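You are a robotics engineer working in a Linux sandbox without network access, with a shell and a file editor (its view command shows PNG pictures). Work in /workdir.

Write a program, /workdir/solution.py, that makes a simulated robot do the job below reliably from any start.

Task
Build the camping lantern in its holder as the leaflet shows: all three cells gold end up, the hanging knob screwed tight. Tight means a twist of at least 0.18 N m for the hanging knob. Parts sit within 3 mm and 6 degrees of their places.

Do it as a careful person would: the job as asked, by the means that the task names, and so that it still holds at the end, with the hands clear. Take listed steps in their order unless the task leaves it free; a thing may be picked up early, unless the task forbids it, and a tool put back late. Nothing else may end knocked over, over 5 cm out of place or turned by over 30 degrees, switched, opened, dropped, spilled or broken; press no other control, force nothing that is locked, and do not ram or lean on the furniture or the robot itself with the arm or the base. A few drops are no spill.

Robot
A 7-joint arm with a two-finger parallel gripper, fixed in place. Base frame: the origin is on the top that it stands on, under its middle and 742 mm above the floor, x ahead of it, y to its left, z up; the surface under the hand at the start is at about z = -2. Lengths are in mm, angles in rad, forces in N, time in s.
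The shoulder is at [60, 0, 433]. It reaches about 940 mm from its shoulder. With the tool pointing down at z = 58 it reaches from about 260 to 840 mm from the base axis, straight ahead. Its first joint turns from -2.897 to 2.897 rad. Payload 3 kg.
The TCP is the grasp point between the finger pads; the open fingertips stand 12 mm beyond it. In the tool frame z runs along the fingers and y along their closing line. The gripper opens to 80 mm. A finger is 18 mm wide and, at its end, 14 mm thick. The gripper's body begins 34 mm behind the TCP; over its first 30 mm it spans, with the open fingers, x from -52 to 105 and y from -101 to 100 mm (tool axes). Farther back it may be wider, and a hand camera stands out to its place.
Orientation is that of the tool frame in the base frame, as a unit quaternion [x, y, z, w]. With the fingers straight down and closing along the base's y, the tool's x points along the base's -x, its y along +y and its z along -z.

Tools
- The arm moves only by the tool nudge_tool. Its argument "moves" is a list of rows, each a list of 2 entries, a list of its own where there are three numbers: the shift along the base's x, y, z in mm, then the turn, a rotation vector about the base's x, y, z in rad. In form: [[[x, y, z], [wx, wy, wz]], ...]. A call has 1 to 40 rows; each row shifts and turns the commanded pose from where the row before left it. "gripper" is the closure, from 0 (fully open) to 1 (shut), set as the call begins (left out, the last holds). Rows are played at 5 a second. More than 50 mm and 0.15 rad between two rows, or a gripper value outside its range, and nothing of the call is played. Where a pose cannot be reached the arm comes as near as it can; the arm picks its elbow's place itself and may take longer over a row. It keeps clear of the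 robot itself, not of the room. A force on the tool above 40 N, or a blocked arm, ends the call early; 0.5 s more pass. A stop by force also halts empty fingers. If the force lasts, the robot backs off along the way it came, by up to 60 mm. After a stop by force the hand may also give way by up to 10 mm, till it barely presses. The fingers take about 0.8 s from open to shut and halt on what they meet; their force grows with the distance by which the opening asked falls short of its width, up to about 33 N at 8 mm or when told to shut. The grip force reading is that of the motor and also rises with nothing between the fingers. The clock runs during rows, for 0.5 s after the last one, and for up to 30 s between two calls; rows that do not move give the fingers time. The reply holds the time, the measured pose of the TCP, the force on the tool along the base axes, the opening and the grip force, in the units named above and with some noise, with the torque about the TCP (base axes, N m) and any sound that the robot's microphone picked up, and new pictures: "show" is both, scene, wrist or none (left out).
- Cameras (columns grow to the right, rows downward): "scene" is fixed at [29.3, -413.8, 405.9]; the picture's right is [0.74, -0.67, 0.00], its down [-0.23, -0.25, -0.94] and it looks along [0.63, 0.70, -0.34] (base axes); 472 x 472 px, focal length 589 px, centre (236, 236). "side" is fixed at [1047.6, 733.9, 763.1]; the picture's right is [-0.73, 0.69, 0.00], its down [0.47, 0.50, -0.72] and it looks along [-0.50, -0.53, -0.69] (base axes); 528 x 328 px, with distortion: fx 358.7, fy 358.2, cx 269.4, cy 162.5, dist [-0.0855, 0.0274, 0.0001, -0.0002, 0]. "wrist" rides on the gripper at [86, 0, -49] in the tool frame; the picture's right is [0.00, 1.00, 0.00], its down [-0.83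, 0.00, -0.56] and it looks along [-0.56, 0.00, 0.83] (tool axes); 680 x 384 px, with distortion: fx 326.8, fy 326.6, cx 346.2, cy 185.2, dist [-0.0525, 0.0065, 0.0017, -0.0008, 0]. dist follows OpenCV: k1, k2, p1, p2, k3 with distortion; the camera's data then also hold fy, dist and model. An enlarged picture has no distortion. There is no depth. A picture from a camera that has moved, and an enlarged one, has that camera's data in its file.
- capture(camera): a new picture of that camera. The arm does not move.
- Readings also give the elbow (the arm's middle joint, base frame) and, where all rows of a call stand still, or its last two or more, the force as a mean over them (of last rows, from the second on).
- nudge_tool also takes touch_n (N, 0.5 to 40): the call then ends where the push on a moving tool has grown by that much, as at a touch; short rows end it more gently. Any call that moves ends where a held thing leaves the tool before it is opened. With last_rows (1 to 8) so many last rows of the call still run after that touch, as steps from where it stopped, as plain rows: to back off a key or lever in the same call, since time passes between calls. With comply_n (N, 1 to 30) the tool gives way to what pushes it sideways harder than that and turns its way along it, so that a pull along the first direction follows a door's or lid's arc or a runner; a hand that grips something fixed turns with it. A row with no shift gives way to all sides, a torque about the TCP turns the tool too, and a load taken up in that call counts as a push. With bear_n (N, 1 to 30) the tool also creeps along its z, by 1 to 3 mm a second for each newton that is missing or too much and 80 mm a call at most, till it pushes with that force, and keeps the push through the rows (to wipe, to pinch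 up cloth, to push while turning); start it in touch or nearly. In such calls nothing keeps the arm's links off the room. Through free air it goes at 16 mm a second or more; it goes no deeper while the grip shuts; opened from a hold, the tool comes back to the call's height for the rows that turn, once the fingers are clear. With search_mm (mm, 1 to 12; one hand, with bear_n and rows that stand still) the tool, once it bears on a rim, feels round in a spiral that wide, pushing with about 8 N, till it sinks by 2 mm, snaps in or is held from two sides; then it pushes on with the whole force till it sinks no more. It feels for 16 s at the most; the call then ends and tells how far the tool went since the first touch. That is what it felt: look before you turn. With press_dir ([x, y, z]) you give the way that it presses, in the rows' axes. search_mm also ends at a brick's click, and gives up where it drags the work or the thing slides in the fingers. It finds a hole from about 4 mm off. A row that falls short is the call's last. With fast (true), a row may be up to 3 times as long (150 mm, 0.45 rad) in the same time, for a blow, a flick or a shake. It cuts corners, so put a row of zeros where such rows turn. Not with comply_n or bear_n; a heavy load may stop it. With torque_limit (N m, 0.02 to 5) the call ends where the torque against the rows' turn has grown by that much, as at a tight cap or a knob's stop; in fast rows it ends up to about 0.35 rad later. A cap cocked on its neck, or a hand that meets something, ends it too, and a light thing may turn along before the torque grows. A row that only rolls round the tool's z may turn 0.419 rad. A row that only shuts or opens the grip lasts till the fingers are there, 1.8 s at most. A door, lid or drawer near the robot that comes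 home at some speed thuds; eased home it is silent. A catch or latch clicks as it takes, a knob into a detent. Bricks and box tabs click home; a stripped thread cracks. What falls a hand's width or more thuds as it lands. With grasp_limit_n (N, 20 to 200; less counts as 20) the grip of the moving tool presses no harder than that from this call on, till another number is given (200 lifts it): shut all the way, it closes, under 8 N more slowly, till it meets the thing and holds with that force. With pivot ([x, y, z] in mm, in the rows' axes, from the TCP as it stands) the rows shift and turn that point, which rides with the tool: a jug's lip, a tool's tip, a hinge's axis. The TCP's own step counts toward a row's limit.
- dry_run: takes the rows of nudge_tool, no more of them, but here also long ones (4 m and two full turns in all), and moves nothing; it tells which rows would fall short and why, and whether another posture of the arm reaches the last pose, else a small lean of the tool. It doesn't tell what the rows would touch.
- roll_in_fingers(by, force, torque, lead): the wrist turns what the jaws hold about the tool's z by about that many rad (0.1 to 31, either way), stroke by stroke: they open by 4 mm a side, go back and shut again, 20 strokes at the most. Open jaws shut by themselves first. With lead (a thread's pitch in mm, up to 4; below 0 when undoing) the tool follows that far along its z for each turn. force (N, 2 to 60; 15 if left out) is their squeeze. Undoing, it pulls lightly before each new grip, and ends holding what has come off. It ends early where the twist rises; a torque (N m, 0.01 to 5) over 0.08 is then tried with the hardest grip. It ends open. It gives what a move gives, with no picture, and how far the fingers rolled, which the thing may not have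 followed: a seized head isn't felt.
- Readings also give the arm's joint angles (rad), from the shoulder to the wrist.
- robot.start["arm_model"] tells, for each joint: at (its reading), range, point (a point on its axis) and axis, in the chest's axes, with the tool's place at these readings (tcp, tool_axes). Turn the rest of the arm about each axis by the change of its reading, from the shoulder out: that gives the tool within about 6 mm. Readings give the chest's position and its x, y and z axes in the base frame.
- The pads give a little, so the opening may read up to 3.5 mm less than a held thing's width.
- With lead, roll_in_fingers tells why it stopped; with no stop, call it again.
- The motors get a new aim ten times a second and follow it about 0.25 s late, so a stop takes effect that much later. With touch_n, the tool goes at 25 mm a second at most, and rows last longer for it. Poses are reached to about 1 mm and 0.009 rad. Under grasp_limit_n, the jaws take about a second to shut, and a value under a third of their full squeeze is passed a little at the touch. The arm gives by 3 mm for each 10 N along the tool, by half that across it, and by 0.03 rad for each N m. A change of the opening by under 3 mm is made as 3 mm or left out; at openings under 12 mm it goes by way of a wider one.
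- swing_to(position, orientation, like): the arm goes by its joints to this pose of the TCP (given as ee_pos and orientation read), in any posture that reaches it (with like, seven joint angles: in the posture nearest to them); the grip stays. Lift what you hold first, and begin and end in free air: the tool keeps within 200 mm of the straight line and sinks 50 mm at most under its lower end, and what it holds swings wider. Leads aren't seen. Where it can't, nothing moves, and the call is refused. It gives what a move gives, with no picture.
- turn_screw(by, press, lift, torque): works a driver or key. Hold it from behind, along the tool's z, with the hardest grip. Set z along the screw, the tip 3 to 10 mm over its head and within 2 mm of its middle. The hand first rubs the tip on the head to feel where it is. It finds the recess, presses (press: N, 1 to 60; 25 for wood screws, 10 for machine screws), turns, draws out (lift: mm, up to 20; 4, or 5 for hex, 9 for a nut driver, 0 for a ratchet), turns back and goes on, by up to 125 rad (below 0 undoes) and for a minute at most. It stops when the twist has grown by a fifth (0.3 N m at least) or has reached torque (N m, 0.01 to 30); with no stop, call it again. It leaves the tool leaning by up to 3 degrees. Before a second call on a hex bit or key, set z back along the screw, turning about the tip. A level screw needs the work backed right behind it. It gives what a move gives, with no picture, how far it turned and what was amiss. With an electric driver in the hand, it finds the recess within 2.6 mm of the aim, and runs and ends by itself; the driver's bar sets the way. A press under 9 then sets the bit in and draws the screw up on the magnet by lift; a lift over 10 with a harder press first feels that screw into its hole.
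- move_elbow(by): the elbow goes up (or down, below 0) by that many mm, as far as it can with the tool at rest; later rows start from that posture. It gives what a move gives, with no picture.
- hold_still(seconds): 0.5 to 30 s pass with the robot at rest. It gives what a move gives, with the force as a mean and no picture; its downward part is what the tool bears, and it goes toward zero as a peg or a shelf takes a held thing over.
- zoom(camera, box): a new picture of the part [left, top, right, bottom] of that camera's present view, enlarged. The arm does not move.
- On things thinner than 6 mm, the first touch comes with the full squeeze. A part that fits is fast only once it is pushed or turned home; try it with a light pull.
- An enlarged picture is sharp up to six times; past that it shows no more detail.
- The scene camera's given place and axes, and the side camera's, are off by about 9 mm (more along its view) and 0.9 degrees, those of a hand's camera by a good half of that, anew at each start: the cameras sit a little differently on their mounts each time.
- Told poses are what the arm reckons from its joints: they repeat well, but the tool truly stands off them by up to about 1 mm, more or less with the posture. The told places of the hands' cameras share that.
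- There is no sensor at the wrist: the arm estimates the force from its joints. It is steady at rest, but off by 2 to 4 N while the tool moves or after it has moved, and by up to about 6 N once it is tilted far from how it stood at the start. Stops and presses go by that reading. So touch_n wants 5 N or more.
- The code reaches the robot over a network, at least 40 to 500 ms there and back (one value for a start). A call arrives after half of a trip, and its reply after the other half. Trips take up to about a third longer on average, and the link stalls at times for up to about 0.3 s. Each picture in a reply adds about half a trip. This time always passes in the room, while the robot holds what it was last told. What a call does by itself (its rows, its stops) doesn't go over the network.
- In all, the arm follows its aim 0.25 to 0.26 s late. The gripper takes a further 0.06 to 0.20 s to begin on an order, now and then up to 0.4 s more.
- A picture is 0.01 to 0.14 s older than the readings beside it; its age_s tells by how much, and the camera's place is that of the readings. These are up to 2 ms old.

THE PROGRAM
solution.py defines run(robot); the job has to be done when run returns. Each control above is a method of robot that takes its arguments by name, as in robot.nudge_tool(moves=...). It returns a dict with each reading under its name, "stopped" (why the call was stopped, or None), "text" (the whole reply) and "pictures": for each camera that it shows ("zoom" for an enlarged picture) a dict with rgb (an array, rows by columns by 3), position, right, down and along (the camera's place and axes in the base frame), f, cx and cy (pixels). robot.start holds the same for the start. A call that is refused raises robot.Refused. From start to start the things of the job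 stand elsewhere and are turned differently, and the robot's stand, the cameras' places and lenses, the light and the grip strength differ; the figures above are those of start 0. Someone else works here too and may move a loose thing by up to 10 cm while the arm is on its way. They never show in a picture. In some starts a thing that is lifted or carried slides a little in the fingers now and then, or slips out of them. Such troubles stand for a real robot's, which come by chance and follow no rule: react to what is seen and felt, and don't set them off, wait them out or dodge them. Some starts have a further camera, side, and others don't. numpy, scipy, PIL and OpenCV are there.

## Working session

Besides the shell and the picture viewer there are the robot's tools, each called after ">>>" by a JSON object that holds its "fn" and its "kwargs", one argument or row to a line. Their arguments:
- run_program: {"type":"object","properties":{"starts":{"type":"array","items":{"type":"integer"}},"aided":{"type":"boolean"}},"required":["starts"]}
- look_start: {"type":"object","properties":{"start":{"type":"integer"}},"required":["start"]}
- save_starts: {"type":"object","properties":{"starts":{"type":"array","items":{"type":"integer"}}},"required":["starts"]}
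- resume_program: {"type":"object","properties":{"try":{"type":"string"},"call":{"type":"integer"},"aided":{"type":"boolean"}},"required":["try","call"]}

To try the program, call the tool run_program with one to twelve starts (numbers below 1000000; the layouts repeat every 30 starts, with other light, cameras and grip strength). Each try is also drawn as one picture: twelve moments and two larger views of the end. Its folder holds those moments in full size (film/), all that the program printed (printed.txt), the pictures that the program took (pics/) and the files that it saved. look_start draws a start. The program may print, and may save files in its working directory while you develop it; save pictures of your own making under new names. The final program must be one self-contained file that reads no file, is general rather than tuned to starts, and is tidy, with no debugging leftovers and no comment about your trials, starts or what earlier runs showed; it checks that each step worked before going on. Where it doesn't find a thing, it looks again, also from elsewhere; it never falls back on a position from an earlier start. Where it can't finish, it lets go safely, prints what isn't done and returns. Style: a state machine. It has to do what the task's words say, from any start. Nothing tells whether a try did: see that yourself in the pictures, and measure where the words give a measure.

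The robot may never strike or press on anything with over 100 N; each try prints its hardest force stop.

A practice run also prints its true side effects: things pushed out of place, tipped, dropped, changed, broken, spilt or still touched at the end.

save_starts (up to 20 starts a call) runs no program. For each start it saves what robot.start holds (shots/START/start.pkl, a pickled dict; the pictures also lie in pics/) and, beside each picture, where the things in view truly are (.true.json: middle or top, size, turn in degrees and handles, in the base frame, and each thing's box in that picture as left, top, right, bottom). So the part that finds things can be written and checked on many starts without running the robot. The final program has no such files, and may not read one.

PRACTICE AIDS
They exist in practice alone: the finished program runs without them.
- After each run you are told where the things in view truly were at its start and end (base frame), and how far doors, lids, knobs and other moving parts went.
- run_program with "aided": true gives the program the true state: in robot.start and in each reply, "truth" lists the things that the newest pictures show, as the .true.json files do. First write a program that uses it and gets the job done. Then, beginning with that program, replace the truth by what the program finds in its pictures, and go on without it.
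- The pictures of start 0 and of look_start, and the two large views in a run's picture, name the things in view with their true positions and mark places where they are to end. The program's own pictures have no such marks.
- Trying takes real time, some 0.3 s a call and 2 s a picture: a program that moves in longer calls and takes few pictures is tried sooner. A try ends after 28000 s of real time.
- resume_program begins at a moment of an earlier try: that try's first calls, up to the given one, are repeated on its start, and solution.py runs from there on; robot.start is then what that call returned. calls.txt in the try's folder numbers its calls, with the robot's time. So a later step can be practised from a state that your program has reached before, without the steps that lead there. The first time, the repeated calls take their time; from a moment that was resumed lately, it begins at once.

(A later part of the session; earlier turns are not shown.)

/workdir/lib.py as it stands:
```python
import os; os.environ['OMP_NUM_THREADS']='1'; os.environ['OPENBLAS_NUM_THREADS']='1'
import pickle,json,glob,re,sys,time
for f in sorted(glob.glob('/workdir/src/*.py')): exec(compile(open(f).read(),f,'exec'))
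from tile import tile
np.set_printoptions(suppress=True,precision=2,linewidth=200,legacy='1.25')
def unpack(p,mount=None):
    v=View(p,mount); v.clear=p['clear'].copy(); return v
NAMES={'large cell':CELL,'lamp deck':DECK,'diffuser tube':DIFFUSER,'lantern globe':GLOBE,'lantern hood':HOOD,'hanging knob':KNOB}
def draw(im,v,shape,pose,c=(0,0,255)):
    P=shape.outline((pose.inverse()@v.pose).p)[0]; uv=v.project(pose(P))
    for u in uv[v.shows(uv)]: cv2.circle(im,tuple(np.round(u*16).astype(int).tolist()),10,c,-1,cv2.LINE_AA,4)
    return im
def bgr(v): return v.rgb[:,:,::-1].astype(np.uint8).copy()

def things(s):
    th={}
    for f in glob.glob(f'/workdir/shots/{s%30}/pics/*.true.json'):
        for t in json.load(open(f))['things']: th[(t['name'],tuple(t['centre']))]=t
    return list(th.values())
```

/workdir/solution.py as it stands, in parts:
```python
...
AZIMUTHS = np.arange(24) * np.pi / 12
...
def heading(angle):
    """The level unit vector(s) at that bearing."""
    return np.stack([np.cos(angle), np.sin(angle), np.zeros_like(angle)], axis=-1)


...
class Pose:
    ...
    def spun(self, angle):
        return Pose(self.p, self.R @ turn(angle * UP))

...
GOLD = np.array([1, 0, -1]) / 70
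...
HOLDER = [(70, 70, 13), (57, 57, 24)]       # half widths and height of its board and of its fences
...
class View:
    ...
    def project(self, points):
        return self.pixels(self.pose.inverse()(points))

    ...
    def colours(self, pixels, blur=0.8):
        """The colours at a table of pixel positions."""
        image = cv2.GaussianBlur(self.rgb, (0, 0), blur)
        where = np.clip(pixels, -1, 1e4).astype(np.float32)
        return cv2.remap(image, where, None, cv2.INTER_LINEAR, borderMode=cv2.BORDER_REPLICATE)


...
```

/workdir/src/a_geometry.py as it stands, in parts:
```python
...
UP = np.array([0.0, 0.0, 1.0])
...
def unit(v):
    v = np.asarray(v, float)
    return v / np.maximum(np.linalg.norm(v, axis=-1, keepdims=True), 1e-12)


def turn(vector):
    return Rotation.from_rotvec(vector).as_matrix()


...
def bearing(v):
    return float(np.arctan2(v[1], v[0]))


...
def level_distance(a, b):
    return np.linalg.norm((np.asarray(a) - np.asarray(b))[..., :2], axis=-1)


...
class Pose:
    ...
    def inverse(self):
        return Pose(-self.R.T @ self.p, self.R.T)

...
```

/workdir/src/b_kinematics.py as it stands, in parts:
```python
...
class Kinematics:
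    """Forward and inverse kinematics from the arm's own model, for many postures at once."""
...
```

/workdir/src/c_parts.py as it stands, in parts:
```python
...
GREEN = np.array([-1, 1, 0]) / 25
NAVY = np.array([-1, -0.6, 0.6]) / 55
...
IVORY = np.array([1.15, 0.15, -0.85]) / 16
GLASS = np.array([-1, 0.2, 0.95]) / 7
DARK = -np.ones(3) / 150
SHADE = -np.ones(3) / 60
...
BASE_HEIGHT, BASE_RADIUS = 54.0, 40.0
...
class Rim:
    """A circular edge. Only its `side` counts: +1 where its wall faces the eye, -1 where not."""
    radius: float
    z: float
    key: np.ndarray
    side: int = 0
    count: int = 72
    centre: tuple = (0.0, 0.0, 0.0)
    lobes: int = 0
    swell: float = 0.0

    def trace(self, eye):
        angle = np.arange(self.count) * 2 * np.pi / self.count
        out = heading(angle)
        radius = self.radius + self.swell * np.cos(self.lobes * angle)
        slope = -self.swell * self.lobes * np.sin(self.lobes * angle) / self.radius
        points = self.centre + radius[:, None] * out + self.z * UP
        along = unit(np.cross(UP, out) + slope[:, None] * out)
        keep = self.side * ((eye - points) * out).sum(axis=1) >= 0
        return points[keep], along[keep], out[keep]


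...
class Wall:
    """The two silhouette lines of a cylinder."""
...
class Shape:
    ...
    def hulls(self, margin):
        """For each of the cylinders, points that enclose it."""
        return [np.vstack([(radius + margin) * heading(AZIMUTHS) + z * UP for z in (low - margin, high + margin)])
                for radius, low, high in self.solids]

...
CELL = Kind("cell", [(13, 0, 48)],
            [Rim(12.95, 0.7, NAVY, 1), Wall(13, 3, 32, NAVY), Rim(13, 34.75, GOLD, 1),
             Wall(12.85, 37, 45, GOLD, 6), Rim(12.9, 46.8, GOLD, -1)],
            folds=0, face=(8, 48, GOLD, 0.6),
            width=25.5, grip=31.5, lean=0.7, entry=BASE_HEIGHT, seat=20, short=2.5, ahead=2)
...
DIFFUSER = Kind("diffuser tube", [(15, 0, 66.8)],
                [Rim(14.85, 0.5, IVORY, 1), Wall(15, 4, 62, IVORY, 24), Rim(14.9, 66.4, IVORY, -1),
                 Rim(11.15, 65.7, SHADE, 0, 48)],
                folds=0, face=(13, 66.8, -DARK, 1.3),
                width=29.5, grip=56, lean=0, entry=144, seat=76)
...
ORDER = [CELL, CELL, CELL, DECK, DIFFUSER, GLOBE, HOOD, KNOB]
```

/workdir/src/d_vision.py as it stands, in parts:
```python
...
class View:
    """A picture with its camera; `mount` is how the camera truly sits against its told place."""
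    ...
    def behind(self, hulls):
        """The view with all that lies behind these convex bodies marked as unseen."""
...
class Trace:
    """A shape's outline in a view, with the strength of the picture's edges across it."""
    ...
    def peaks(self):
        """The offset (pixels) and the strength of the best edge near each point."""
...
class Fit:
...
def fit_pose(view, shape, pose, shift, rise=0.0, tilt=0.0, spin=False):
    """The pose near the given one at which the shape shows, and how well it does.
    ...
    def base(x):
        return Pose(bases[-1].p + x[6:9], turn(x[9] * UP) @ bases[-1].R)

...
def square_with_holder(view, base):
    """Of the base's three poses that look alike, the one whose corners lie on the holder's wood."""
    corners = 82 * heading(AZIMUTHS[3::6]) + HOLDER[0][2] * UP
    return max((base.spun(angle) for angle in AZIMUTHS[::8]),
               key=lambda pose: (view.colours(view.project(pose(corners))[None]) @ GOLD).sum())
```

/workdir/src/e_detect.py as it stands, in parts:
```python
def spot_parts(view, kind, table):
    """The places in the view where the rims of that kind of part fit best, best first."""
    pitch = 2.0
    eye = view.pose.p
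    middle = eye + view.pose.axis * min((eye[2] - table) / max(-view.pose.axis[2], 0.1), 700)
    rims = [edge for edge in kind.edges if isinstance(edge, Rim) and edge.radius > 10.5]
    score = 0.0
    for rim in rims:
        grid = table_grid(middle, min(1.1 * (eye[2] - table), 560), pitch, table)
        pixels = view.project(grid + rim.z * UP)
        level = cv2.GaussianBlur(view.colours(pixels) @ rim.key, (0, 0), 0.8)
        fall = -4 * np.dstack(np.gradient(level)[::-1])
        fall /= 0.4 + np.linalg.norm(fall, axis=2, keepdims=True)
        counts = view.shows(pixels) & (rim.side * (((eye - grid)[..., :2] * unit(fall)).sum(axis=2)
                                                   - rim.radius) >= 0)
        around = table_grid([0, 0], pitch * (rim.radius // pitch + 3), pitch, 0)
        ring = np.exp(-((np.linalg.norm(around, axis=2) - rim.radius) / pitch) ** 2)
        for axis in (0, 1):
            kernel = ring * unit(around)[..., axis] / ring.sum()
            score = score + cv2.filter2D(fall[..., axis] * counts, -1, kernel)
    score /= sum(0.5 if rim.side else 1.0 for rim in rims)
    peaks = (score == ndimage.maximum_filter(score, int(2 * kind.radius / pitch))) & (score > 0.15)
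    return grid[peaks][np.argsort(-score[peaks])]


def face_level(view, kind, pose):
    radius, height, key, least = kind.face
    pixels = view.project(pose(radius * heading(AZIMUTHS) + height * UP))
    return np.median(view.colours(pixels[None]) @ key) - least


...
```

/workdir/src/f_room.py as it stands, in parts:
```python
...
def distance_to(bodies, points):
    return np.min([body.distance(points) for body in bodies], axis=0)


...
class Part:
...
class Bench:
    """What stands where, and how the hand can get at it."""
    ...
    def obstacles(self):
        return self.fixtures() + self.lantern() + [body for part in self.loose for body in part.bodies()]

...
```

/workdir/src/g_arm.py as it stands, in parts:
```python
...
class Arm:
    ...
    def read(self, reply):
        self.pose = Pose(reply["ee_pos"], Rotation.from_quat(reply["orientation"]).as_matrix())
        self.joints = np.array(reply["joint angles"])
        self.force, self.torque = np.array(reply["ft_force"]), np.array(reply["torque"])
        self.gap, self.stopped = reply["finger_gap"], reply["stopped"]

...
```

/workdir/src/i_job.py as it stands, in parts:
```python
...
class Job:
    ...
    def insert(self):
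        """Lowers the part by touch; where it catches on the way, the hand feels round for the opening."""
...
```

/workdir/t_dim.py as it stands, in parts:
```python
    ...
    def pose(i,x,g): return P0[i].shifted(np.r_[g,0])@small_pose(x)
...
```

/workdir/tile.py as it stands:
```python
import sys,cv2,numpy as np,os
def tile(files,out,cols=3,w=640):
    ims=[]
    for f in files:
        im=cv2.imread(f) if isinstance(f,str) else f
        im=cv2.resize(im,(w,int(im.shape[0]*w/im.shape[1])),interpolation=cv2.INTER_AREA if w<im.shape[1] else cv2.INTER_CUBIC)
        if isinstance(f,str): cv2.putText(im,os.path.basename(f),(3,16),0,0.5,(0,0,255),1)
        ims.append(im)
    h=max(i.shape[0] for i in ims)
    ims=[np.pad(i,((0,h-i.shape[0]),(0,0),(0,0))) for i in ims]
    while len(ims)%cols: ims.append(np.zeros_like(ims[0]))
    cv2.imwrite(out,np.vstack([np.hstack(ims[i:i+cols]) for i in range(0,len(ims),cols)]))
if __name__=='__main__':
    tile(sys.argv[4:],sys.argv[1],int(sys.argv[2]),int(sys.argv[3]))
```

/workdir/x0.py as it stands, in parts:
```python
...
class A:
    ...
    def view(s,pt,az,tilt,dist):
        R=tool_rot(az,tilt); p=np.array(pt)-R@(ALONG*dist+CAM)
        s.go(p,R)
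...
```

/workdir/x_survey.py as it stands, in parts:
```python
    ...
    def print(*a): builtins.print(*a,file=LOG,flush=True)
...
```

View /workdir/runs/012_start3/film.png

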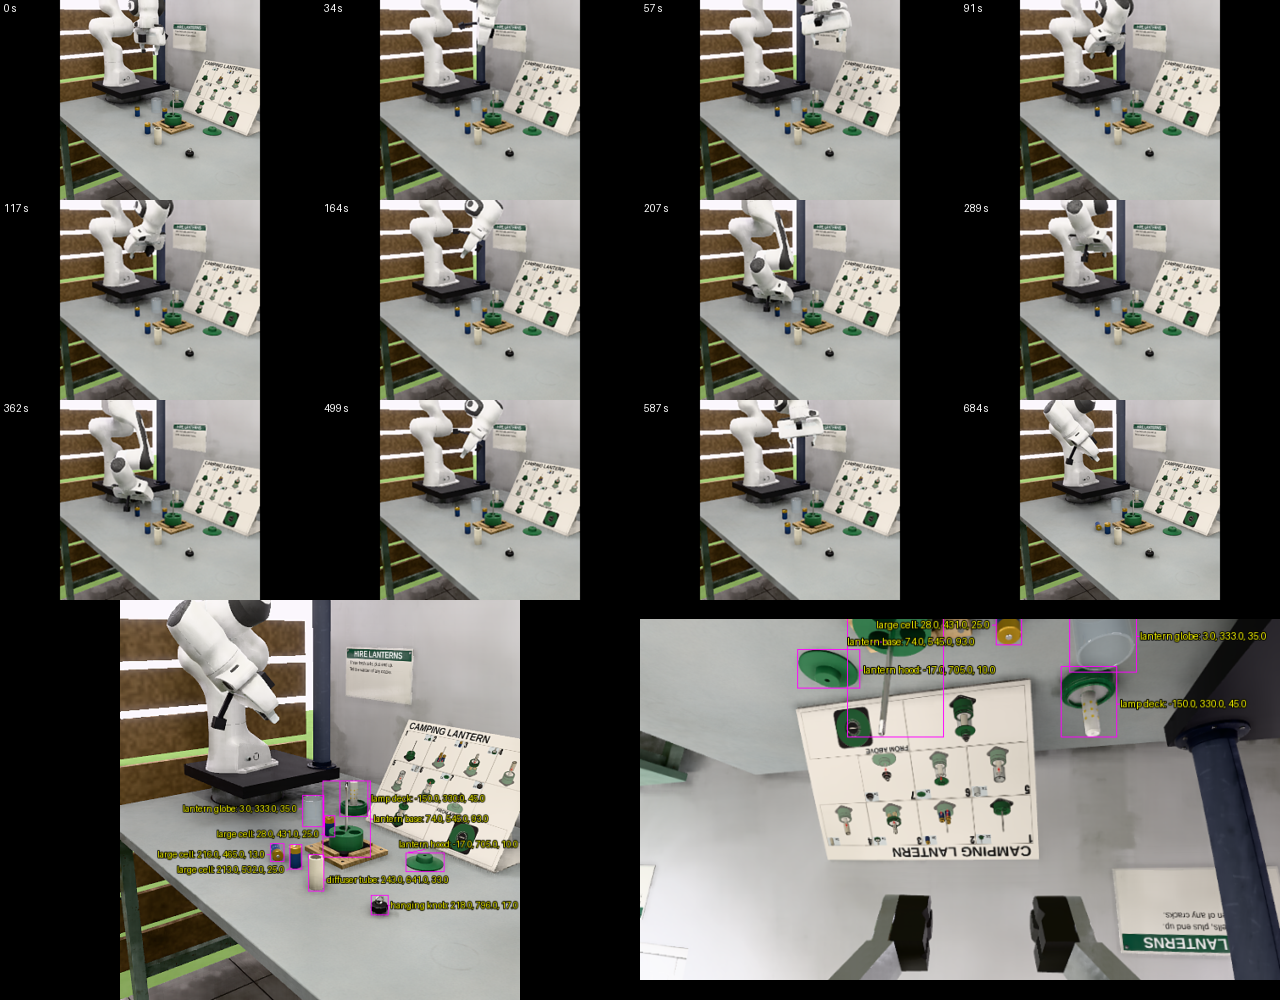

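```bash
cd /workdir && ls runs/012_start1/pics | head -40 | tr '\n' ' '; cat runs/012_start1/pics/$(ls runs/012_start1/pics | grep zoom.json | head -1); cat >> lib.py <<'EOF'

class FA: pass
def fake_bench(s,base=None,parts=True):
    S=pickle.load(open(f'/workdir/shots/{s%30}/start.pkl','rb')); a=FA(); a.kinematics=Kinematics(S); a.joints=np.array(S['joint angles']); a.refused=[]; B=Bench(a); T=things(s)
    b=[t for t in T if t['name']=='lantern base']
    if base is not None: B.base=base
    elif b: b=b[0]; B.base=Pose([*b['centre'][:2],b['foot_top_z'][1]-175],turn(UP*np.radians(b['yaw'])))
    else:
        b=[t for t in T if 'holder' in t['name']][0]; B.base=Pose([*b['centre'][:2],b['foot_top_z'][0]],turn(UP*np.radians(b['yaw'])))
    z=B.table
    for t in T:
        if parts and t['name'] in NAMES: B.loose.append(Part(NAMES[t['name']],Pose([*t['centre'][:2],z])))
        if 'leaflet' in t['name']: B.leaflet=Pose([*t['centre'][:2],z],turn(UP*np.radians(t['yaw'])))
    return B
def run_views(run,wide=True):
    D=pickle.load(open(f'/workdir/runs/{run}/data.pkl','rb')); mount=Pose(*D['mount']); out=[]
    for f in sorted(glob.glob(f'/workdir/runs/{run}/pics/*_zoom.json')):
        j=json.load(open(f)); im=cv2.imread(f[:-4]+'png')[:,:,::-1]
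        if wide and j['f']/im.shape[1]>0.6: continue
        j['rgb']=im; v=View(j,mount); v.name=os.path.basename(f)[:3]; out.append(v)
    return D,out
EOF
cat > /tmp/t.py <<'EOF'
import sys; sys.path.insert(0,'/workdir')
from lib import *
D,V=run_views('012_start1'); B=fake_bench(1,Pose(*D['base']))
d=[p for p in B.loose if p.kind is DIFFUSER][0]; B.loose.remove(d); print(d.pose.p, B.base.inverse()(d.pose.p), distance_to(B.obstacles(), d.pose.p+UP))
ims=[]
for v in V[1:12]:
    pl=spot_parts(v.behind(B.hulls()),DIFFUSER,B.table); e=level_distance(pl,d.pose.p)
    vv=v.behind(B.hulls(d,v.pose.p)); pose,fit=fit_pose(vv,DIFFUSER,d.pose,5)
    print(v.name,len(pl),e.argmin() if len(e) else None,e.min() if len(e) else None,fit.match,fit.seen,face_level(vv,DIFFUSER,pose))
    im=draw(bgr(v),vv,DIFFUSER,pose); im[vv.clear==0]//=2; ims.append(im)
cv2.imwrite('/tmp/a.png',np.vstack([np.hstack(ims[:2]),np.hstack(ims[2:4])]))
EOF
python3 /tmp/t.py
```

```text
000_scene.json 000_scene.png 000_side.json 000_side.png 000_wrist.json 000_wrist.png 003_zoom.json 003_zoom.png 004_zoom.json 004_zoom.png 008_zoom.json 008_zoom.png 013_zoom.json 013_zoom.png 017_zoom.json 017_zoom.png 023_zoom.json 023_zoom.png 029_zoom.json 029_zoom.png 037_zoom.json 037_zoom.png 043_zoom.json 043_zoom.png 045_zoom.json 045_zoom.png 049_zoom.json 049_zoom.png 050_zoom.json 050_zoom.png 051_zoom.json 051_zoom.png 052_zoom.json 052_zoom.png 053_zoom.json 053_zoom.png 054_zoom.json 054_zoom.png 057_zoom.json 057_zoom.png {"position": [529.9, 119.2, 429.9], "right": [0.0029, 1.0, 0.0021], "down": [1.0, -0.0029, 0.0018], "along": [0.0018, 0.0021, -1.0], "f": 303.8, "cx": 345.5, "cy": 186.7, "age_s": 0.026}[552.    48.    -4.28] [-62.86 -65.4    0.  ] -4.596287739339971
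037 27 0 2.031394705077305 0.9166666666666666 1.0 2.672214457194011
043 38 7 0.6727999762191929 0.8805970149253731 0.5583333333333333 -0.05553423563639304
045 30 0 1.378976452574981 0.8416666666666667 1.0 2.835514780680339
049 22 0 0.8273678489242742 0.8583333333333333 1.0 2.399509735107422
057 42 3 1.5207018530656988 0.7922077922077922 0.6416666666666667 2.0918369038899742
064 32 0 1.1420074978005537 0.9819819819819819 0.925 2.833883412679037
069 62 0 0.44390090456151793 0.8023255813953488 0.7166666666666667 3.018187357584636
071 48 0 0.9408013767594364 0.85 1.0 2.7798528035481773
074 31 0 0.5606094102539039 1.0 1.0 2.532280578613282
076 40 18 0.6553964655865886 1.0 1.0 2.982384338378906
081 47 32 169.68113333704693 0.0 0.0 1.1557092793782553
```

```bash
cd /workdir && cat > /tmp/t2.py <<'EOF'
import sys; sys.path.insert(0,'/workdir')
from lib import *
for s in (1,2,3,9):
    D=pickle.load(open(f'runs/012_start{s}/data.pkl','rb')); print(s,np.degrees(bearing(D['base'][1][:,0])),[(t['name'],t['yaw'],t['size'] if 'size' in t else 0) for t in things(s) if 'base' in t['name'] or 'holder' in t['name']])
EOF
python3 /tmp/t2.py
```

```text
1 58.97500488166823 [('lantern base', 179.0, [86.0, 86.0, 163.0])]
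2 -129.96348297604993 [('lantern base', -130.0, [86.0, 86.0, 163.0])]
3 -32.40047043242899 [('lantern base', 88.0, [86.0, 86.0, 163.0])]
9 155.4255885927921 [('lantern base', -85.0, [86.0, 86.0, 163.0])]
```

View /tmp/a.png

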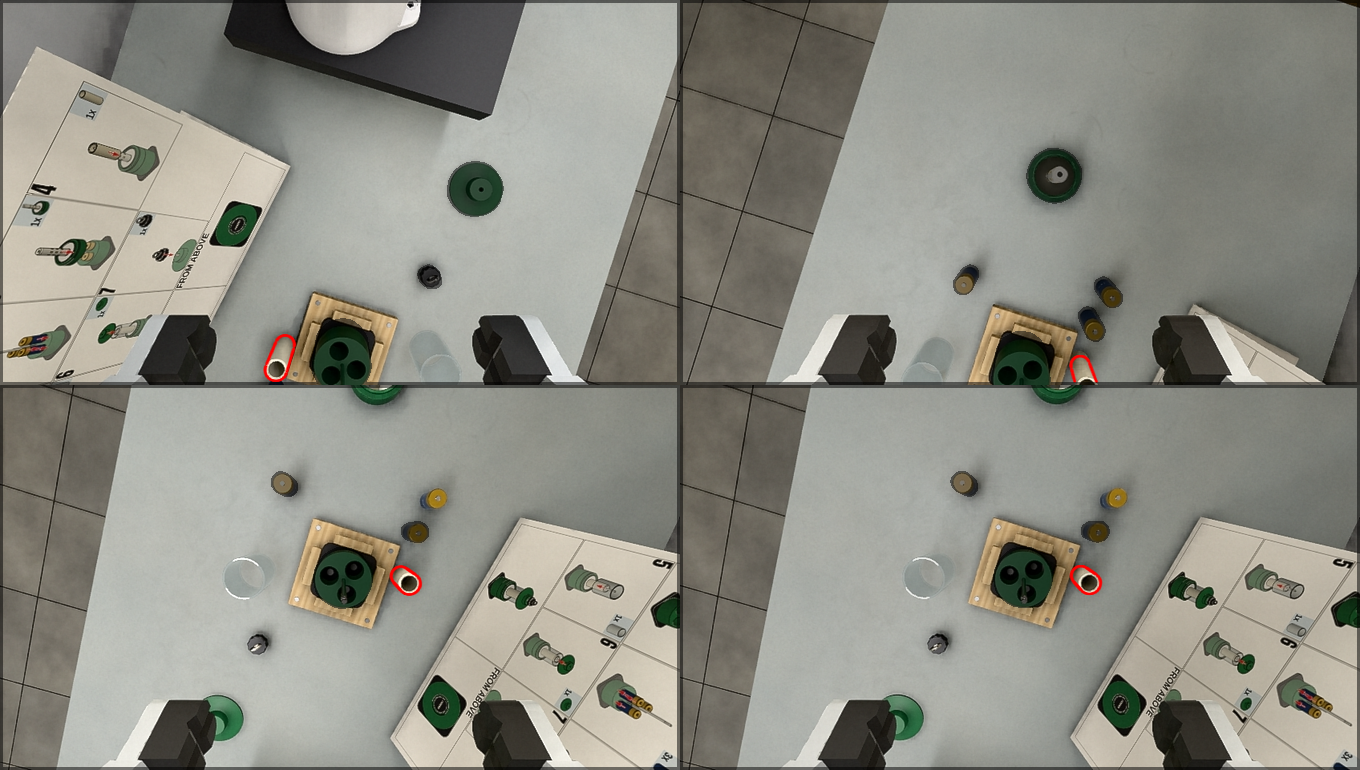

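```bash
cd /workdir && cat > /tmp/t2.py <<'EOF'
import sys; sys.path.insert(0,'/workdir')
from lib import *
ims=[]
for s in (1,2,3,9):
    D,V=run_views(f'012_start{s}',False); v=V[1]; base=Pose(*D['base'])
    corners = 82 * heading(AZIMUTHS[3::6]) + HOLDER[0][2] * UP
    im=bgr(v)
    for a,c in zip(AZIMUTHS[::8],((0,0,255),(0,255,0),(255,0,0))):
        px=v.project(base.spun(a)(corners)); print(s,a,(v.colours(px[None])@GOLD))
        for u in px: cv2.circle(im,tuple(u.astype(int).tolist()),4,c,-1)
    ims.append(cv2.resize(im,(680,384)))
cv2.imwrite('/tmp/a.png',np.vstack([np.hstack(ims[:2]),np.hstack(ims[2:4])]))
EOF
python3 /tmp/t2.py; grep -n square_with runs/012_start1/solution.py
```

```text
1 0.0 [[0.1  0.06 0.46 0.09]]
1 2.0943951023931953 [[-0.    0.03 -0.03 -0.04]]
1 4.1887902047863905 [[0.07 0.08 0.07 0.02]]
2 0.0 [[0.22 0.26 0.3  0.31]]
2 2.0943951023931953 [[0.25 0.29 0.29 0.24]]
2 4.1887902047863905 [[0.31 0.28 0.23 0.26]]
3 0.0 [[-0.08 -0.08 -0.08 -0.1 ]]
3 2.0943951023931953 [[-0.09 -0.12 -0.18 -0.18]]
3 4.1887902047863905 [[-0.11 -0.09 -0.08 -0.07]]
9 0.0 [[0.09 0.07 0.06 0.07]]
9 2.0943951023931953 [[0.03 0.02 0.04 0.02]]
9 4.1887902047863905 [[0.04 0.06 0.08 0.07]]
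538:def square_with_holder(view, base):
1031:        self.bench.base = square_with_holder(views[0], base)
```

View /tmp/a.png

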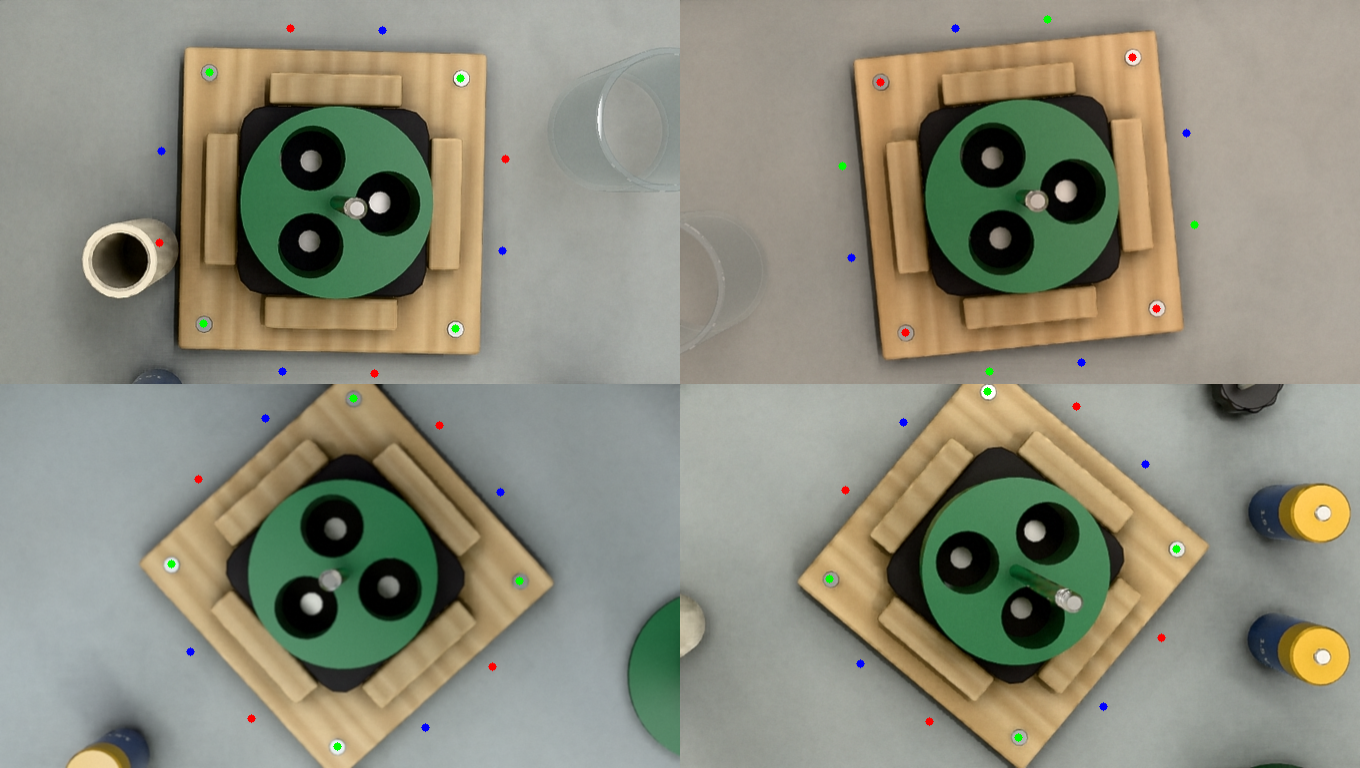

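```bash
cd /workdir && python3 - <<'EOF'
import re
def sub(f,a,b):
    s=open(f).read(); assert s.count(a)==1,(f,a,s.count(a)); open(f,'w').write(s.replace(a,b))
sub('src/d_vision.py','''    """Of the base's three poses that look alike, the one whose corners lie on the holder's wood."""
    corners = 82 * heading(AZIMUTHS[3::6]) + HOLDER[0][2] * UP
    return max((base.spun(angle) for angle in AZIMUTHS[::8]),
               key=lambda pose: (view.colours(view.project(pose(corners))[None]) @ GOLD).sum())''','''    """Of the base's three poses that look alike, the one that is square with the wooden board."""
    ways = heading(np.linspace(0, 2 * np.pi, 100))
    border = (HOLDER[0][0] - 4) * ways / np.abs(ways).max(axis=1, keepdims=True) + HOLDER[0][2] * UP
    return max((base.spun(angle) for angle in AZIMUTHS[::8]),
               key=lambda pose: (view.colours(view.project(pose(border))[None]) @ GOLD).sum())''')
sub('src/c_parts.py','''    """A circular edge. Only its `side` counts: +1 where its wall faces the eye, -1 where not."""''','''    """A circular edge: where a wall's upper `end` (+1) or lower end (-1) is outlined, or a hole (0)."""''')
sub('src/c_parts.py','''    side: int = 0
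''','''    end: int = 0
''')
sub('src/c_parts.py','''        keep = self.side * ((eye - points) * out).sum(axis=1) >= 0
        return points[keep], along[keep], out[keep]
''','''        keep = self.shows(((eye - points) * out).sum(axis=1), eye[2] - self.z)
        return points[keep], along[keep], out[keep] + self.end * UP

    def shows(self, facing, over):
        return self.end * facing * over <= 0


class Band(Rim):
    """A line round a wall, where the wall faces the eye."""

    def shows(self, facing, over):
        return facing >= 0
''')
s=open('src/c_parts.py').read()
s=re.sub(r'(Rim\([^()]*?(?:GREEN|NAVY|GOLD|IVORY|GLASS|DARK|SHADE)), (-?1)\b',lambda m:m.group(1)+', '+str(-int(m.group(2))),s)
s=s.replace('Rim(13, 34.75, GOLD, -1)','Band(13, 34.75, GOLD, -1)').replace('Rim(BASE_RADIUS, BASE_HEIGHT, -SHADE, -1, 60)','Band(BASE_RADIUS, BASE_HEIGHT, -SHADE, -1, 60)')
open('src/c_parts.py','w').write(s)
sub('src/e_detect.py','''(rim.side * (((eye - grid)[..., :2] * unit(fall)).sum(axis=2)
                                                   - rim.radius) >= 0)''','''rim.shows(((eye - grid)[..., :2] * unit(fall)).sum(axis=2) - rim.radius, 1)''')
sub('src/e_detect.py','rim.side','rim.end')
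EOF
cat > sub.py <<'EOF'
def sub(f,a,b):
    f='/workdir/src/'+f if '/' not in f else f
    import glob; f=glob.glob(f+'*')[0]
    s=open(f).read(); assert s.count(a)==1,(f,a,s.count(a)); open(f,'w').write(s.replace(a,b))
EOF
sed -n '/^BASE =/,$p' src/c_parts.py
cat > t_edges.py <<'EOF'
from lib import *
KN={k.name:k for k in ORDER}
for run in sys.argv[2:]:
    D=pickle.load(open(f'runs/{run}/data.pkl','rb'))
    for S in D['shown']:
        if sys.argv[1] not in S['name']: continue
        k=KN[S['name']]; v=unpack(S['view']); pose,fit=fit_pose(v,k,Pose(*S['prior']),5,spin=True)
        t=Trace(v,k,v.pose.inverse()@pose,0.7); o,st=t.peaks(); e=pose.inverse()(v.pose.p)
        print(run[-2:],S['n'],'d%3.0f el%3.0f m%.2f'%(np.linalg.norm(e),np.degrees(np.arctan2(e[2]-k.height/2,np.hypot(*e[:2]))),fit.match),' | '.join('%d:%4.1f %5.2f'%(n,np.median(st[t.number==n]),np.median(o[t.number==n])/t.scale) for n in np.unique(t.number)),'f%.1f'%face_level(v,k,pose))
EOF
python3 t_edges.py cell 012_start1 012_start2 012_start9 | awk 'NR<8 || NR>18'
```

```text
BASE = Shape("lantern base", [(BASE_RADIUS, 0, BASE_HEIGHT), (ROD_RADIUS + 1.5, 0, ROD_HEIGHT)],
             [Rim(BASE_RADIUS, BASE_HEIGHT, GREEN, 1, 120), Band(BASE_RADIUS, BASE_HEIGHT, -SHADE, -1, 60)]
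             + [Rim(WELL_RADIUS, BASE_HEIGHT, SHADE, 0, 48, well) for well in WELLS], folds=3)

CELL = Kind("cell", [(13, 0, 48)],
            [Rim(12.95, 0.7, NAVY, -1), Wall(13, 3, 32, NAVY), Band(13, 34.75, GOLD, -1),
             Wall(12.85, 37, 45, GOLD, 6), Rim(12.9, 46.8, GOLD, 1)],
            folds=0, face=(8, 48, GOLD, 0.6),
            width=25.5, grip=31.5, lean=0.7, entry=BASE_HEIGHT, seat=20, short=2.5, ahead=2)
DECK = Kind("lamp deck", [(40, 0, 21), (34, 0, 26), (10.4, 0, 90.1)],
            [Rim(39.9, 0.3, GREEN, -1, 120), Rim(40, 20.9, GREEN, 1, 120),
             Rim(10.5, 87.6, -SHADE, 1, 40), Rim(3.7, 90.1, DARK, 0, 24)],
            folds=0, face=(22, 22, -GREEN, -0.5),
            width=20.5, grip=77.5, lean=0, entry=ROD_HEIGHT, seat=BASE_HEIGHT)
DIFFUSER = Kind("diffuser tube", [(15, 0, 66.8)],
                [Rim(14.85, 0.5, IVORY, -1), Wall(15, 4, 62, IVORY, 24), Rim(14.9, 66.4, IVORY, 1),
                 Rim(11.15, 65.7, SHADE, 0, 48)],
                folds=0, face=(13, 66.8, -DARK, 1.3),
                width=29.5, grip=56, lean=0, entry=144, seat=76)
GLOBE = Kind("globe", [(29, 0, 70)],
             [Rim(29, 0.3, GLASS, -1, 100), Wall(28.9, 4, 66, GLASS, 24), Rim(28.7, 69.7, GLASS, 1, 100)],
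             folds=0, face=(15, 35, -DARK, 1.3),
             width=58, grip=56, lean=0, entry=82, seat=76)
HOOD = Kind("hood", [(42, 0, 3), (27, 0, 6), (17.3, 0, 20.1)],
            [Rim(41.8, 0.1, GREEN, -1, 120), Rim(41.9, 3, GREEN, 1, 120), Rim(3.7, 20.1, SHADE, 0, 32)],
            folds=0, face=(24, 5, GREEN, 0.6),
            width=34.4, grip=9, lean=0, entry=ROD_HEIGHT, seat=146)
KNOB = Kind("hanging knob", [(9, 0, 5), (14.7, 5, 16), (9, 16, 34)],
            [Rim(15.3, 5.8, SHADE, -1, 100, lobes=10, swell=0.6),
             Rim(15.35, 14.9, DARK, 1, 100, lobes=10, swell=0.6)],
            folds=10, face=(12, 16, -GREEN, -0.6),
            width=30.5, grip=4, lean=0, entry=ROD_HEIGHT, seat=166, short=5.7)

ORDER = [CELL, CELL, CELL, DECK, DIFFUSER, GLOBE, HOOD, KNOB]


t1 42 d495 el 73 m0.73 0: 0.5  0.10 | 1: 0.2 -0.35 | 2: 0.9 -0.02 | 3: 1.4  0.03 | 4: 1.2  0.05 f1.7
t1 43 d488 el 77 m0.62 0: 0.2  0.09 | 1: 0.1 -0.48 | 2: 0.8  0.01 | 3: 1.3  0.09 | 4: 1.2  0.05 f1.3
t1 44 d486 el 78 m0.62 0: 0.1  0.07 | 1: 0.2 -0.04 | 2: 0.6 -0.01 | 3: 1.3  0.08 | 4: 1.1  0.02 f0.7
t1 78 d114 el 21 m0.72 0: 0.8  0.01 | 1: 1.5  0.09 | 2: 1.5 -0.51 | 3: 0.8  0.15 | 4: 0.3 -0.21 f0.5
t1 82 d 97 el -2 m0.60 0: 0.9 -0.01 | 1: 1.7  0.04 | 2: 0.0 -0.64 f1.1
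t1 87 d 98 el  3 m0.70 0: 1.8  0.00 | 1: 1.0 -0.24 | 2: 0.0 -0.64 f1.1
t1 101 d114 el 21 m0.86 0: 0.9  0.03 | 1: 1.7  0.08 | 2: 1.7 -0.40 | 3: 0.9  0.11 | 4: 0.7  0.06 f0.6
t1 180 d 98 el -2 m0.55 0: 0.6  0.04 | 1: 0.9 -0.22 | 2: 0.0 -0.65 f1.0
t1 185 d 97 el -2 m0.66 0: 3.0 -0.06 | 1: 1.5  0.06 | 2: 0.0 -0.64 f1.5
t1 188 d 97 el -2 m0.71 0: 1.5 -0.05 | 1: 1.6  0.01 | 2: 0.0 -0.65 f1.1
t1 193 d124 el 30 m0.40 0: 0.0  0.04 | 1: 0.0 -0.18 | 2: 0.9  0.00 | 3: 0.4  0.12 | 4: 0.1 -0.10 f0.7
t1 204 d114 el 20 m0.86 0: 0.7  0.04 | 1: 1.1 -0.01 | 2: 1.6 -0.35 | 3: 0.7  0.09 | 4: 0.6  0.24 f0.7
t1 208 d 98 el -1 m0.63 0: 0.7  0.10 | 1: 0.7 -0.11 | 2: 0.0 -0.65 | 4: 0.0 -0.18 f1.1
t1 213 d 98 el -1 m0.65 0: 1.0  0.11 | 1: 0.7 -0.07 | 2: 0.0 -0.60 | 4: 0.0 -0.10 f1.0
t1 216 d 98 el -1 m0.63 0: 1.5 -0.04 | 1: 0.9  0.08 | 2: 0.0 -0.65 f1.2
t1 221 d126 el 30 m0.42 0: 0.0 -0.58 | 1: 0.0 -0.14 | 2: 1.1  0.00 | 3: 0.5 -0.11 | 4: 0.4 -0.12 f1.4
t2 40 d571 el 56 m0.83 0: 0.8  0.04 | 1: 0.5 -0.03 | 2: 1.5 -0.18 | 3: 0.7 -0.13 | 4: 1.2 -0.05 f2.0
t2 41 d513 el 69 m0.75 0: 0.7  0.01 | 1: 0.2 -0.35 | 2: 0.9 -0.16 | 3: 1.0 -0.14 | 4: 1.1 -0.06 f1.9
t2 42 d510 el 70 m0.76 0: 0.5 -0.02 | 1: 0.2 -0.46 | 2: 0.9 -0.18 | 3: 1.1 -0.12 | 4: 1.1 -0.11 f1.9
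t2 59 d116 el 25 m0.83 0: 0.5  0.20 | 1: 1.1  0.02 | 2: 1.5 -0.10 | 3: 0.9  0.29 | 4: 0.3 -0.31 f0.8
t2 63 d 96 el  3 m0.50 0: 0.7 -0.01 | 1: 0.9 -0.17 | 2: 1.5 -0.46 | 4: 0.0 -0.60 f1.5
t2 68 d 95 el  3 m0.79 0: 1.5 -0.17 | 1: 1.3 -0.04 | 2: 1.7 -0.40 | 4: 0.0 -0.44 f1.3
t2 71 d 95 el  3 m0.63 0: 0.6 -0.11 | 1: 1.4 -0.01 | 2: 1.5 -0.42 | 4: 0.0 -0.26 f1.3
t2 76 d126 el 34 m0.47 0: 0.0 -0.23 | 1: 0.0 -0.04 | 2: 0.8  0.01 | 3: 0.5 -0.10 | 4: 0.0 -0.44 f1.4
t2 88 d114 el 25 m0.02 0: 0.0 -0.17 | 1: 0.0 -0.09 | 2: 0.0 -0.13 | 3: 0.1  0.01 | 4: 0.0 -0.13 f-0.0
t2 97 d414 el 75 m0.73 0: 0.3  0.05 | 1: 0.2 -0.37 | 2: 0.7 -0.07 | 3: 1.1 -0.05 | 4: 1.0 -0.02 f1.1
t2 106 d116 el 25 m0.81 0: 0.4  0.19 | 1: 1.4  0.17 | 2: 1.4 -0.11 | 3: 0.6  0.07 | 4: 0.7  0.15 f0.6
t2 110 d 93 el  3 m0.48 0: 0.5 -0.07 | 1: 1.7 -0.15 | 2: 1.6 -0.47 | 4: 0.0 -0.56 f1.4
t2 116 d 95 el  3 m0.58 0: 2.8  0.03 | 1: 1.7 -0.08 | 2: 0.0 -0.70 | 4: 0.0 -0.60 f1.3
t2 119 d 95 el  3 m0.57 0: 1.3  0.03 | 1: 1.3 -0.12 | 2: 0.0 -0.69 | 4: 0.0 -0.67 f1.4
t2 125 d125 el 34 m0.43 0: 0.0 -0.21 | 1: 0.0 -0.04 | 2: 0.8  0.00 | 3: 0.4  0.08 | 4: 0.1 -0.29 f0.9
t2 136 d115 el 25 m0.86 0: 0.6  0.02 | 1: 1.3  0.14 | 2: 1.5 -0.36 | 3: 0.7  0.17 | 4: 0.0 -0.41 f0.8
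t2 140 d 96 el  3 m0.56 0: 0.7 -0.08 | 1: 1.5  0.03 | 2: 0.0 -0.60 | 4: 0.0 -0.50 f1.5
t2 145 d 96 el  4 m0.59 0: 2.6  0.01 | 1: 0.9 -0.04 | 2: 0.0 -0.60 | 4: 0.0 -0.60 f1.2
t2 148 d 96 el  4 m0.61 0: 1.2 -0.03 | 1: 1.5  0.02 | 2: 0.0 -0.60 | 4: 0.0 -0.40 f1.3
t2 153 d127 el 34 m0.43 0: 0.0 -0.19 | 1: 0.0 -0.31 | 2: 0.9  0.01 | 3: 0.4 -0.04 | 4: 0.0 -0.44 f1.7
t9 40 d564 el 59 m0.89 0: 0.5 -0.02 | 1: 0.5 -0.04 | 2: 1.2 -0.07 | 3: 0.8 -0.17 | 4: 1.1 -0.08 f1.5
t9 41 d510 el 74 m0.83 0: 0.4  0.03 | 1: 0.4  0.13 | 2: 0.7 -0.07 | 3: 1.1 -0.01 | 4: 1.1 -0.03 f1.8
t9 42 d509 el 74 m0.80 0: 0.3  0.15 | 1: 0.4  0.03 | 2: 0.8 -0.05 | 3: 1.3  0.00 | 4: 1.1 -0.02 f1.1
t9 58 d125 el 24 m0.93 0: 0.5  0.09 | 1: 1.4  0.03 | 2: 1.3 -0.09 | 3: 0.7 -0.01 | 4: 0.6  0.01 f0.3
t9 62 d106 el  4 m0.53 0: 0.6 -0.20 | 1: 1.5 -0.03 | 2: 1.3 -0.58 | 4: 0.0 -0.53 f0.8
t9 74 d106 el  4 m0.56 0: 1.6 -0.08 | 1: 1.3 -0.03 | 2: 0.0 -0.64 | 4: 0.0 -0.43 f1.0
t9 90 d125 el 24 m0.94 0: 0.9  0.09 | 1: 1.3 -0.01 | 2: 1.6 -0.22 | 3: 0.8 -0.02 | 4: 0.7  0.09 f0.5
t9 94 d107 el  4 m0.57 0: 0.9 -0.12 | 1: 1.3 -0.00 | 2: 0.0 -0.64 | 4: 0.0 -0.60 f1.0
t9 102 d107 el  4 m0.56 0: 1.8 -0.08 | 1: 1.3  0.00 | 2: 0.0 -0.64 | 4: 0.0 -0.53 f1.1
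t9 118 d126 el 24 m0.93 0: 0.8  0.07 | 1: 1.1  0.01 | 2: 1.4 -0.31 | 3: 0.7  0.01 | 4: 0.6  0.03 f0.3
t9 122 d107 el  4 m0.58 0: 0.9 -0.16 | 1: 1.3  0.03 | 2: 0.0 -0.64 | 4: 0.0 -0.43 f1.0
t9 130 d107 el  4 m0.56 0: 1.7 -0.10 | 1: 1.3  0.03 | 2: 0.0 -0.64 | 4: 0.0 -0.42 f1.1
```

```bash
cd /workdir && cat > /tmp/t3.py <<'EOF'
import sys; sys.path.insert(0,'/workdir')
from lib import *
CELL.edges=[Rim(12.95, 0.7, NAVY, -1), Wall(13, 3, 33, NAVY), Band(13, 35.5, GOLD, -1), Wall(12.95, 38, 45, GOLD, 6), Rim(12.6, 47.6, GOLD, 1)]
k=CELL; ims=[]
for run in ['012_start1','012_start2','012_start9','012_start3']:
    D=pickle.load(open(f'runs/{run}/data.pkl','rb')); c={}
    for S in D['shown']:
        if 'cell' not in S['name'] or S['prior'][0][2]>10: continue
        v=unpack(S['view']); pr=Pose(S['pose'][0]); e=pr.inverse()(v.pose.p); el=np.degrees(np.arctan2(e[2]-k.height/2,np.hypot(*e[:2]))); g=int(el>12)+int(el>45)
        c[g]=c.get(g,0)+1
        if c[g]>2: continue
        pr.p[2]=D['base'][0][2]
        pose,fit=fit_pose(v,k,pr,3,1.5 if g<2 else 0)
        t=Trace(v,k,v.pose.inverse()@pose,1.0); o,st=t.peaks()
        print(run[-2:],S['n'],'d%3.0f el%3.0f m%.2f'%(np.linalg.norm(e),el,fit.match),pose.p-[0,0,pr.p[2]],' | '.join('%d:%4.1f %5.2f'%(n,np.median(st[t.number==n]),np.median(o[t.number==n])/t.scale) for n in np.unique(t.number)))
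        if c[g]==1 and run[-1] in '29': 
            im=draw(bgr(v),v,k,pose); ims.append(im[:,150:530])
cv2.imwrite('/tmp/a.png',cv2.resize(np.vstack([np.hstack(ims[:3]),np.hstack(ims[3:6])]),None,fx=1.5,fy=1.5))
EOF
python3 /tmp/t3.py
```

```text
t1 42 d495 el 73 m0.72 [674.47  43.11  -0.  ] 0: 0.5  0.04 | 1: 0.2 -0.21 | 2: 1.0  0.08 | 3: 1.4 -0.10 | 4: 1.2  0.24
t1 43 d488 el 77 m0.61 [621.45  53.38  -0.  ] 0: 0.2  0.11 | 1: 0.1  0.56 | 2: 0.8  0.08 | 3: 1.3 -0.02 | 4: 1.2  0.24
t1 78 d114 el 21 m0.73 [631.28 252.65   0.35] 0: 0.8 -0.02 | 1: 1.5  0.03 | 2: 1.5  0.40 | 3: 0.8 -0.03 | 4: 0.7  0.50
t1 82 d 98 el -2 m0.82 [631.89 252.77   0.29] 0: 0.9 -0.03 | 1: 1.5  0.00 | 2: 1.4 -0.00
t1 101 d114 el 21 m0.71 [614.61 282.17   0.33] 0: 0.9 -0.01 | 1: 1.7  0.02 | 2: 1.7  0.52 | 3: 0.9 -0.06 | 4: 0.8  0.40
t1 105 d 98 el -2 m0.84 [614.83 281.53  -0.03] 0: 0.9 -0.01 | 1: 1.4 -0.01 | 2: 1.5 -0.01
t2 40 d571 el 56 m0.83 [336.92 745.29   0.  ] 0: 0.8 -0.20 | 1: 0.5 -0.06 | 2: 1.5  0.04 | 3: 0.7 -0.28 | 4: 1.2 -0.01
t2 41 d513 el 69 m0.75 [246.75 650.9    0.  ] 0: 0.7 -0.05 | 1: 0.2 -0.30 | 2: 0.9 -0.00 | 3: 1.0 -0.24 | 4: 1.1  0.05
t2 59 d116 el 25 m0.70 [246.16 652.18  -0.53] 0: 0.7 -0.05 | 1: 1.1  0.01 | 2: 1.4 -0.00 | 3: 0.9  0.15 | 4: 0.0 -0.50
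t2 63 d 96 el  3 m0.74 [245.72 651.9    0.53] 0: 0.7  0.00 | 1: 0.9 -0.14 | 2: 1.6  0.00 | 4: 0.0 -0.25
t2 88 d114 el 25 m0.01 [195.09 684.83   0.01] 0: 0.0 -0.02 | 1: 0.0  0.10 | 2: 0.0  0.02 | 3: 0.1 -0.03 | 4: 0.0 -0.16
t2 110 d 96 el  3 m0.73 [336.69 746.6    0.17] 0: 0.6 -0.18 | 1: 1.8  0.07 | 2: 1.6  0.03 | 4: 0.0 -0.45
t9 40 d564 el 59 m0.92 [133.74 806.78   0.  ] 0: 0.5 -0.17 | 1: 0.5 -0.05 | 2: 1.2  0.06 | 3: 0.9 -0.32 | 4: 1.1  0.04
t9 41 d510 el 74 m0.83 [124.18 655.5    0.  ] 0: 0.4 -0.01 | 1: 0.4  0.13 | 2: 0.8  0.07 | 3: 1.1 -0.11 | 4: 1.1  0.11
t9 58 d125 el 24 m0.79 [135.55 808.2   -0.97] 0: 0.5 -0.12 | 1: 1.4  0.14 | 2: 1.3  0.02 | 3: 0.7 -0.01 | 4: 0.0 -0.68
t9 62 d106 el  4 m0.68 [133.13 806.87   0.18] 0: 0.6 -0.02 | 1: 1.5 -0.24 | 2: 1.3  0.79 | 4: 1.0  0.00
t9 90 d125 el 24 m0.78 [ 19.38 435.    -0.65] 0: 0.9 -0.05 | 1: 1.3  0.05 | 2: 1.6  0.11 | 3: 0.8 -0.05 | 4: 0.4 -0.58
t9 94 d107 el  4 m0.75 [ 19.78 436.14  -0.02] 0: 0.9 -0.11 | 1: 1.3 -0.00 | 2: 1.4 -0.00 | 4: 0.0 -0.75
t3 39 d546 el 64 m0.75 [121.45 324.2   -0.  ] 0: 0.7 -0.19 | 1: 0.3 -0.38 | 2: 1.1  0.06 | 3: 1.1 -0.39 | 4: 1.4  0.02
t3 40 d510 el 75 m0.68 [ 26.54 430.71  -0.  ] 0: 0.3 -0.02 | 1: 0.2 -0.36 | 2: 0.8  0.05 | 3: 1.2 -0.06 | 4: 1.0  0.15
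t3 62 d126 el 22 m0.83 [120.98 323.1   -1.11] 0: 0.7 -0.12 | 1: 1.1  0.12 | 2: 1.4  0.05 | 3: 0.7 -0.01 | 4: 0.2 -0.56
t3 78 d126 el 22 m0.83 [120.73 323.08  -0.97] 0: 0.8 -0.09 | 1: 1.1  0.12 | 2: 1.4  0.05 | 3: 0.7 -0.02 | 4: 0.2 -0.62
t3 370 d111 el  2 m0.68 [121.74 324.    -0.28] 0: 0.8 -0.21 | 1: 1.1  0.01 | 2: 1.3  0.01 | 4: 0.0 -0.85
t3 409 d112 el  2 m0.74 [160.51 338.38  -0.39] 0: 0.8 -0.09 | 1: 1.0 -0.11 | 2: 1.3 -0.01 | 4: 0.0 -0.74
```

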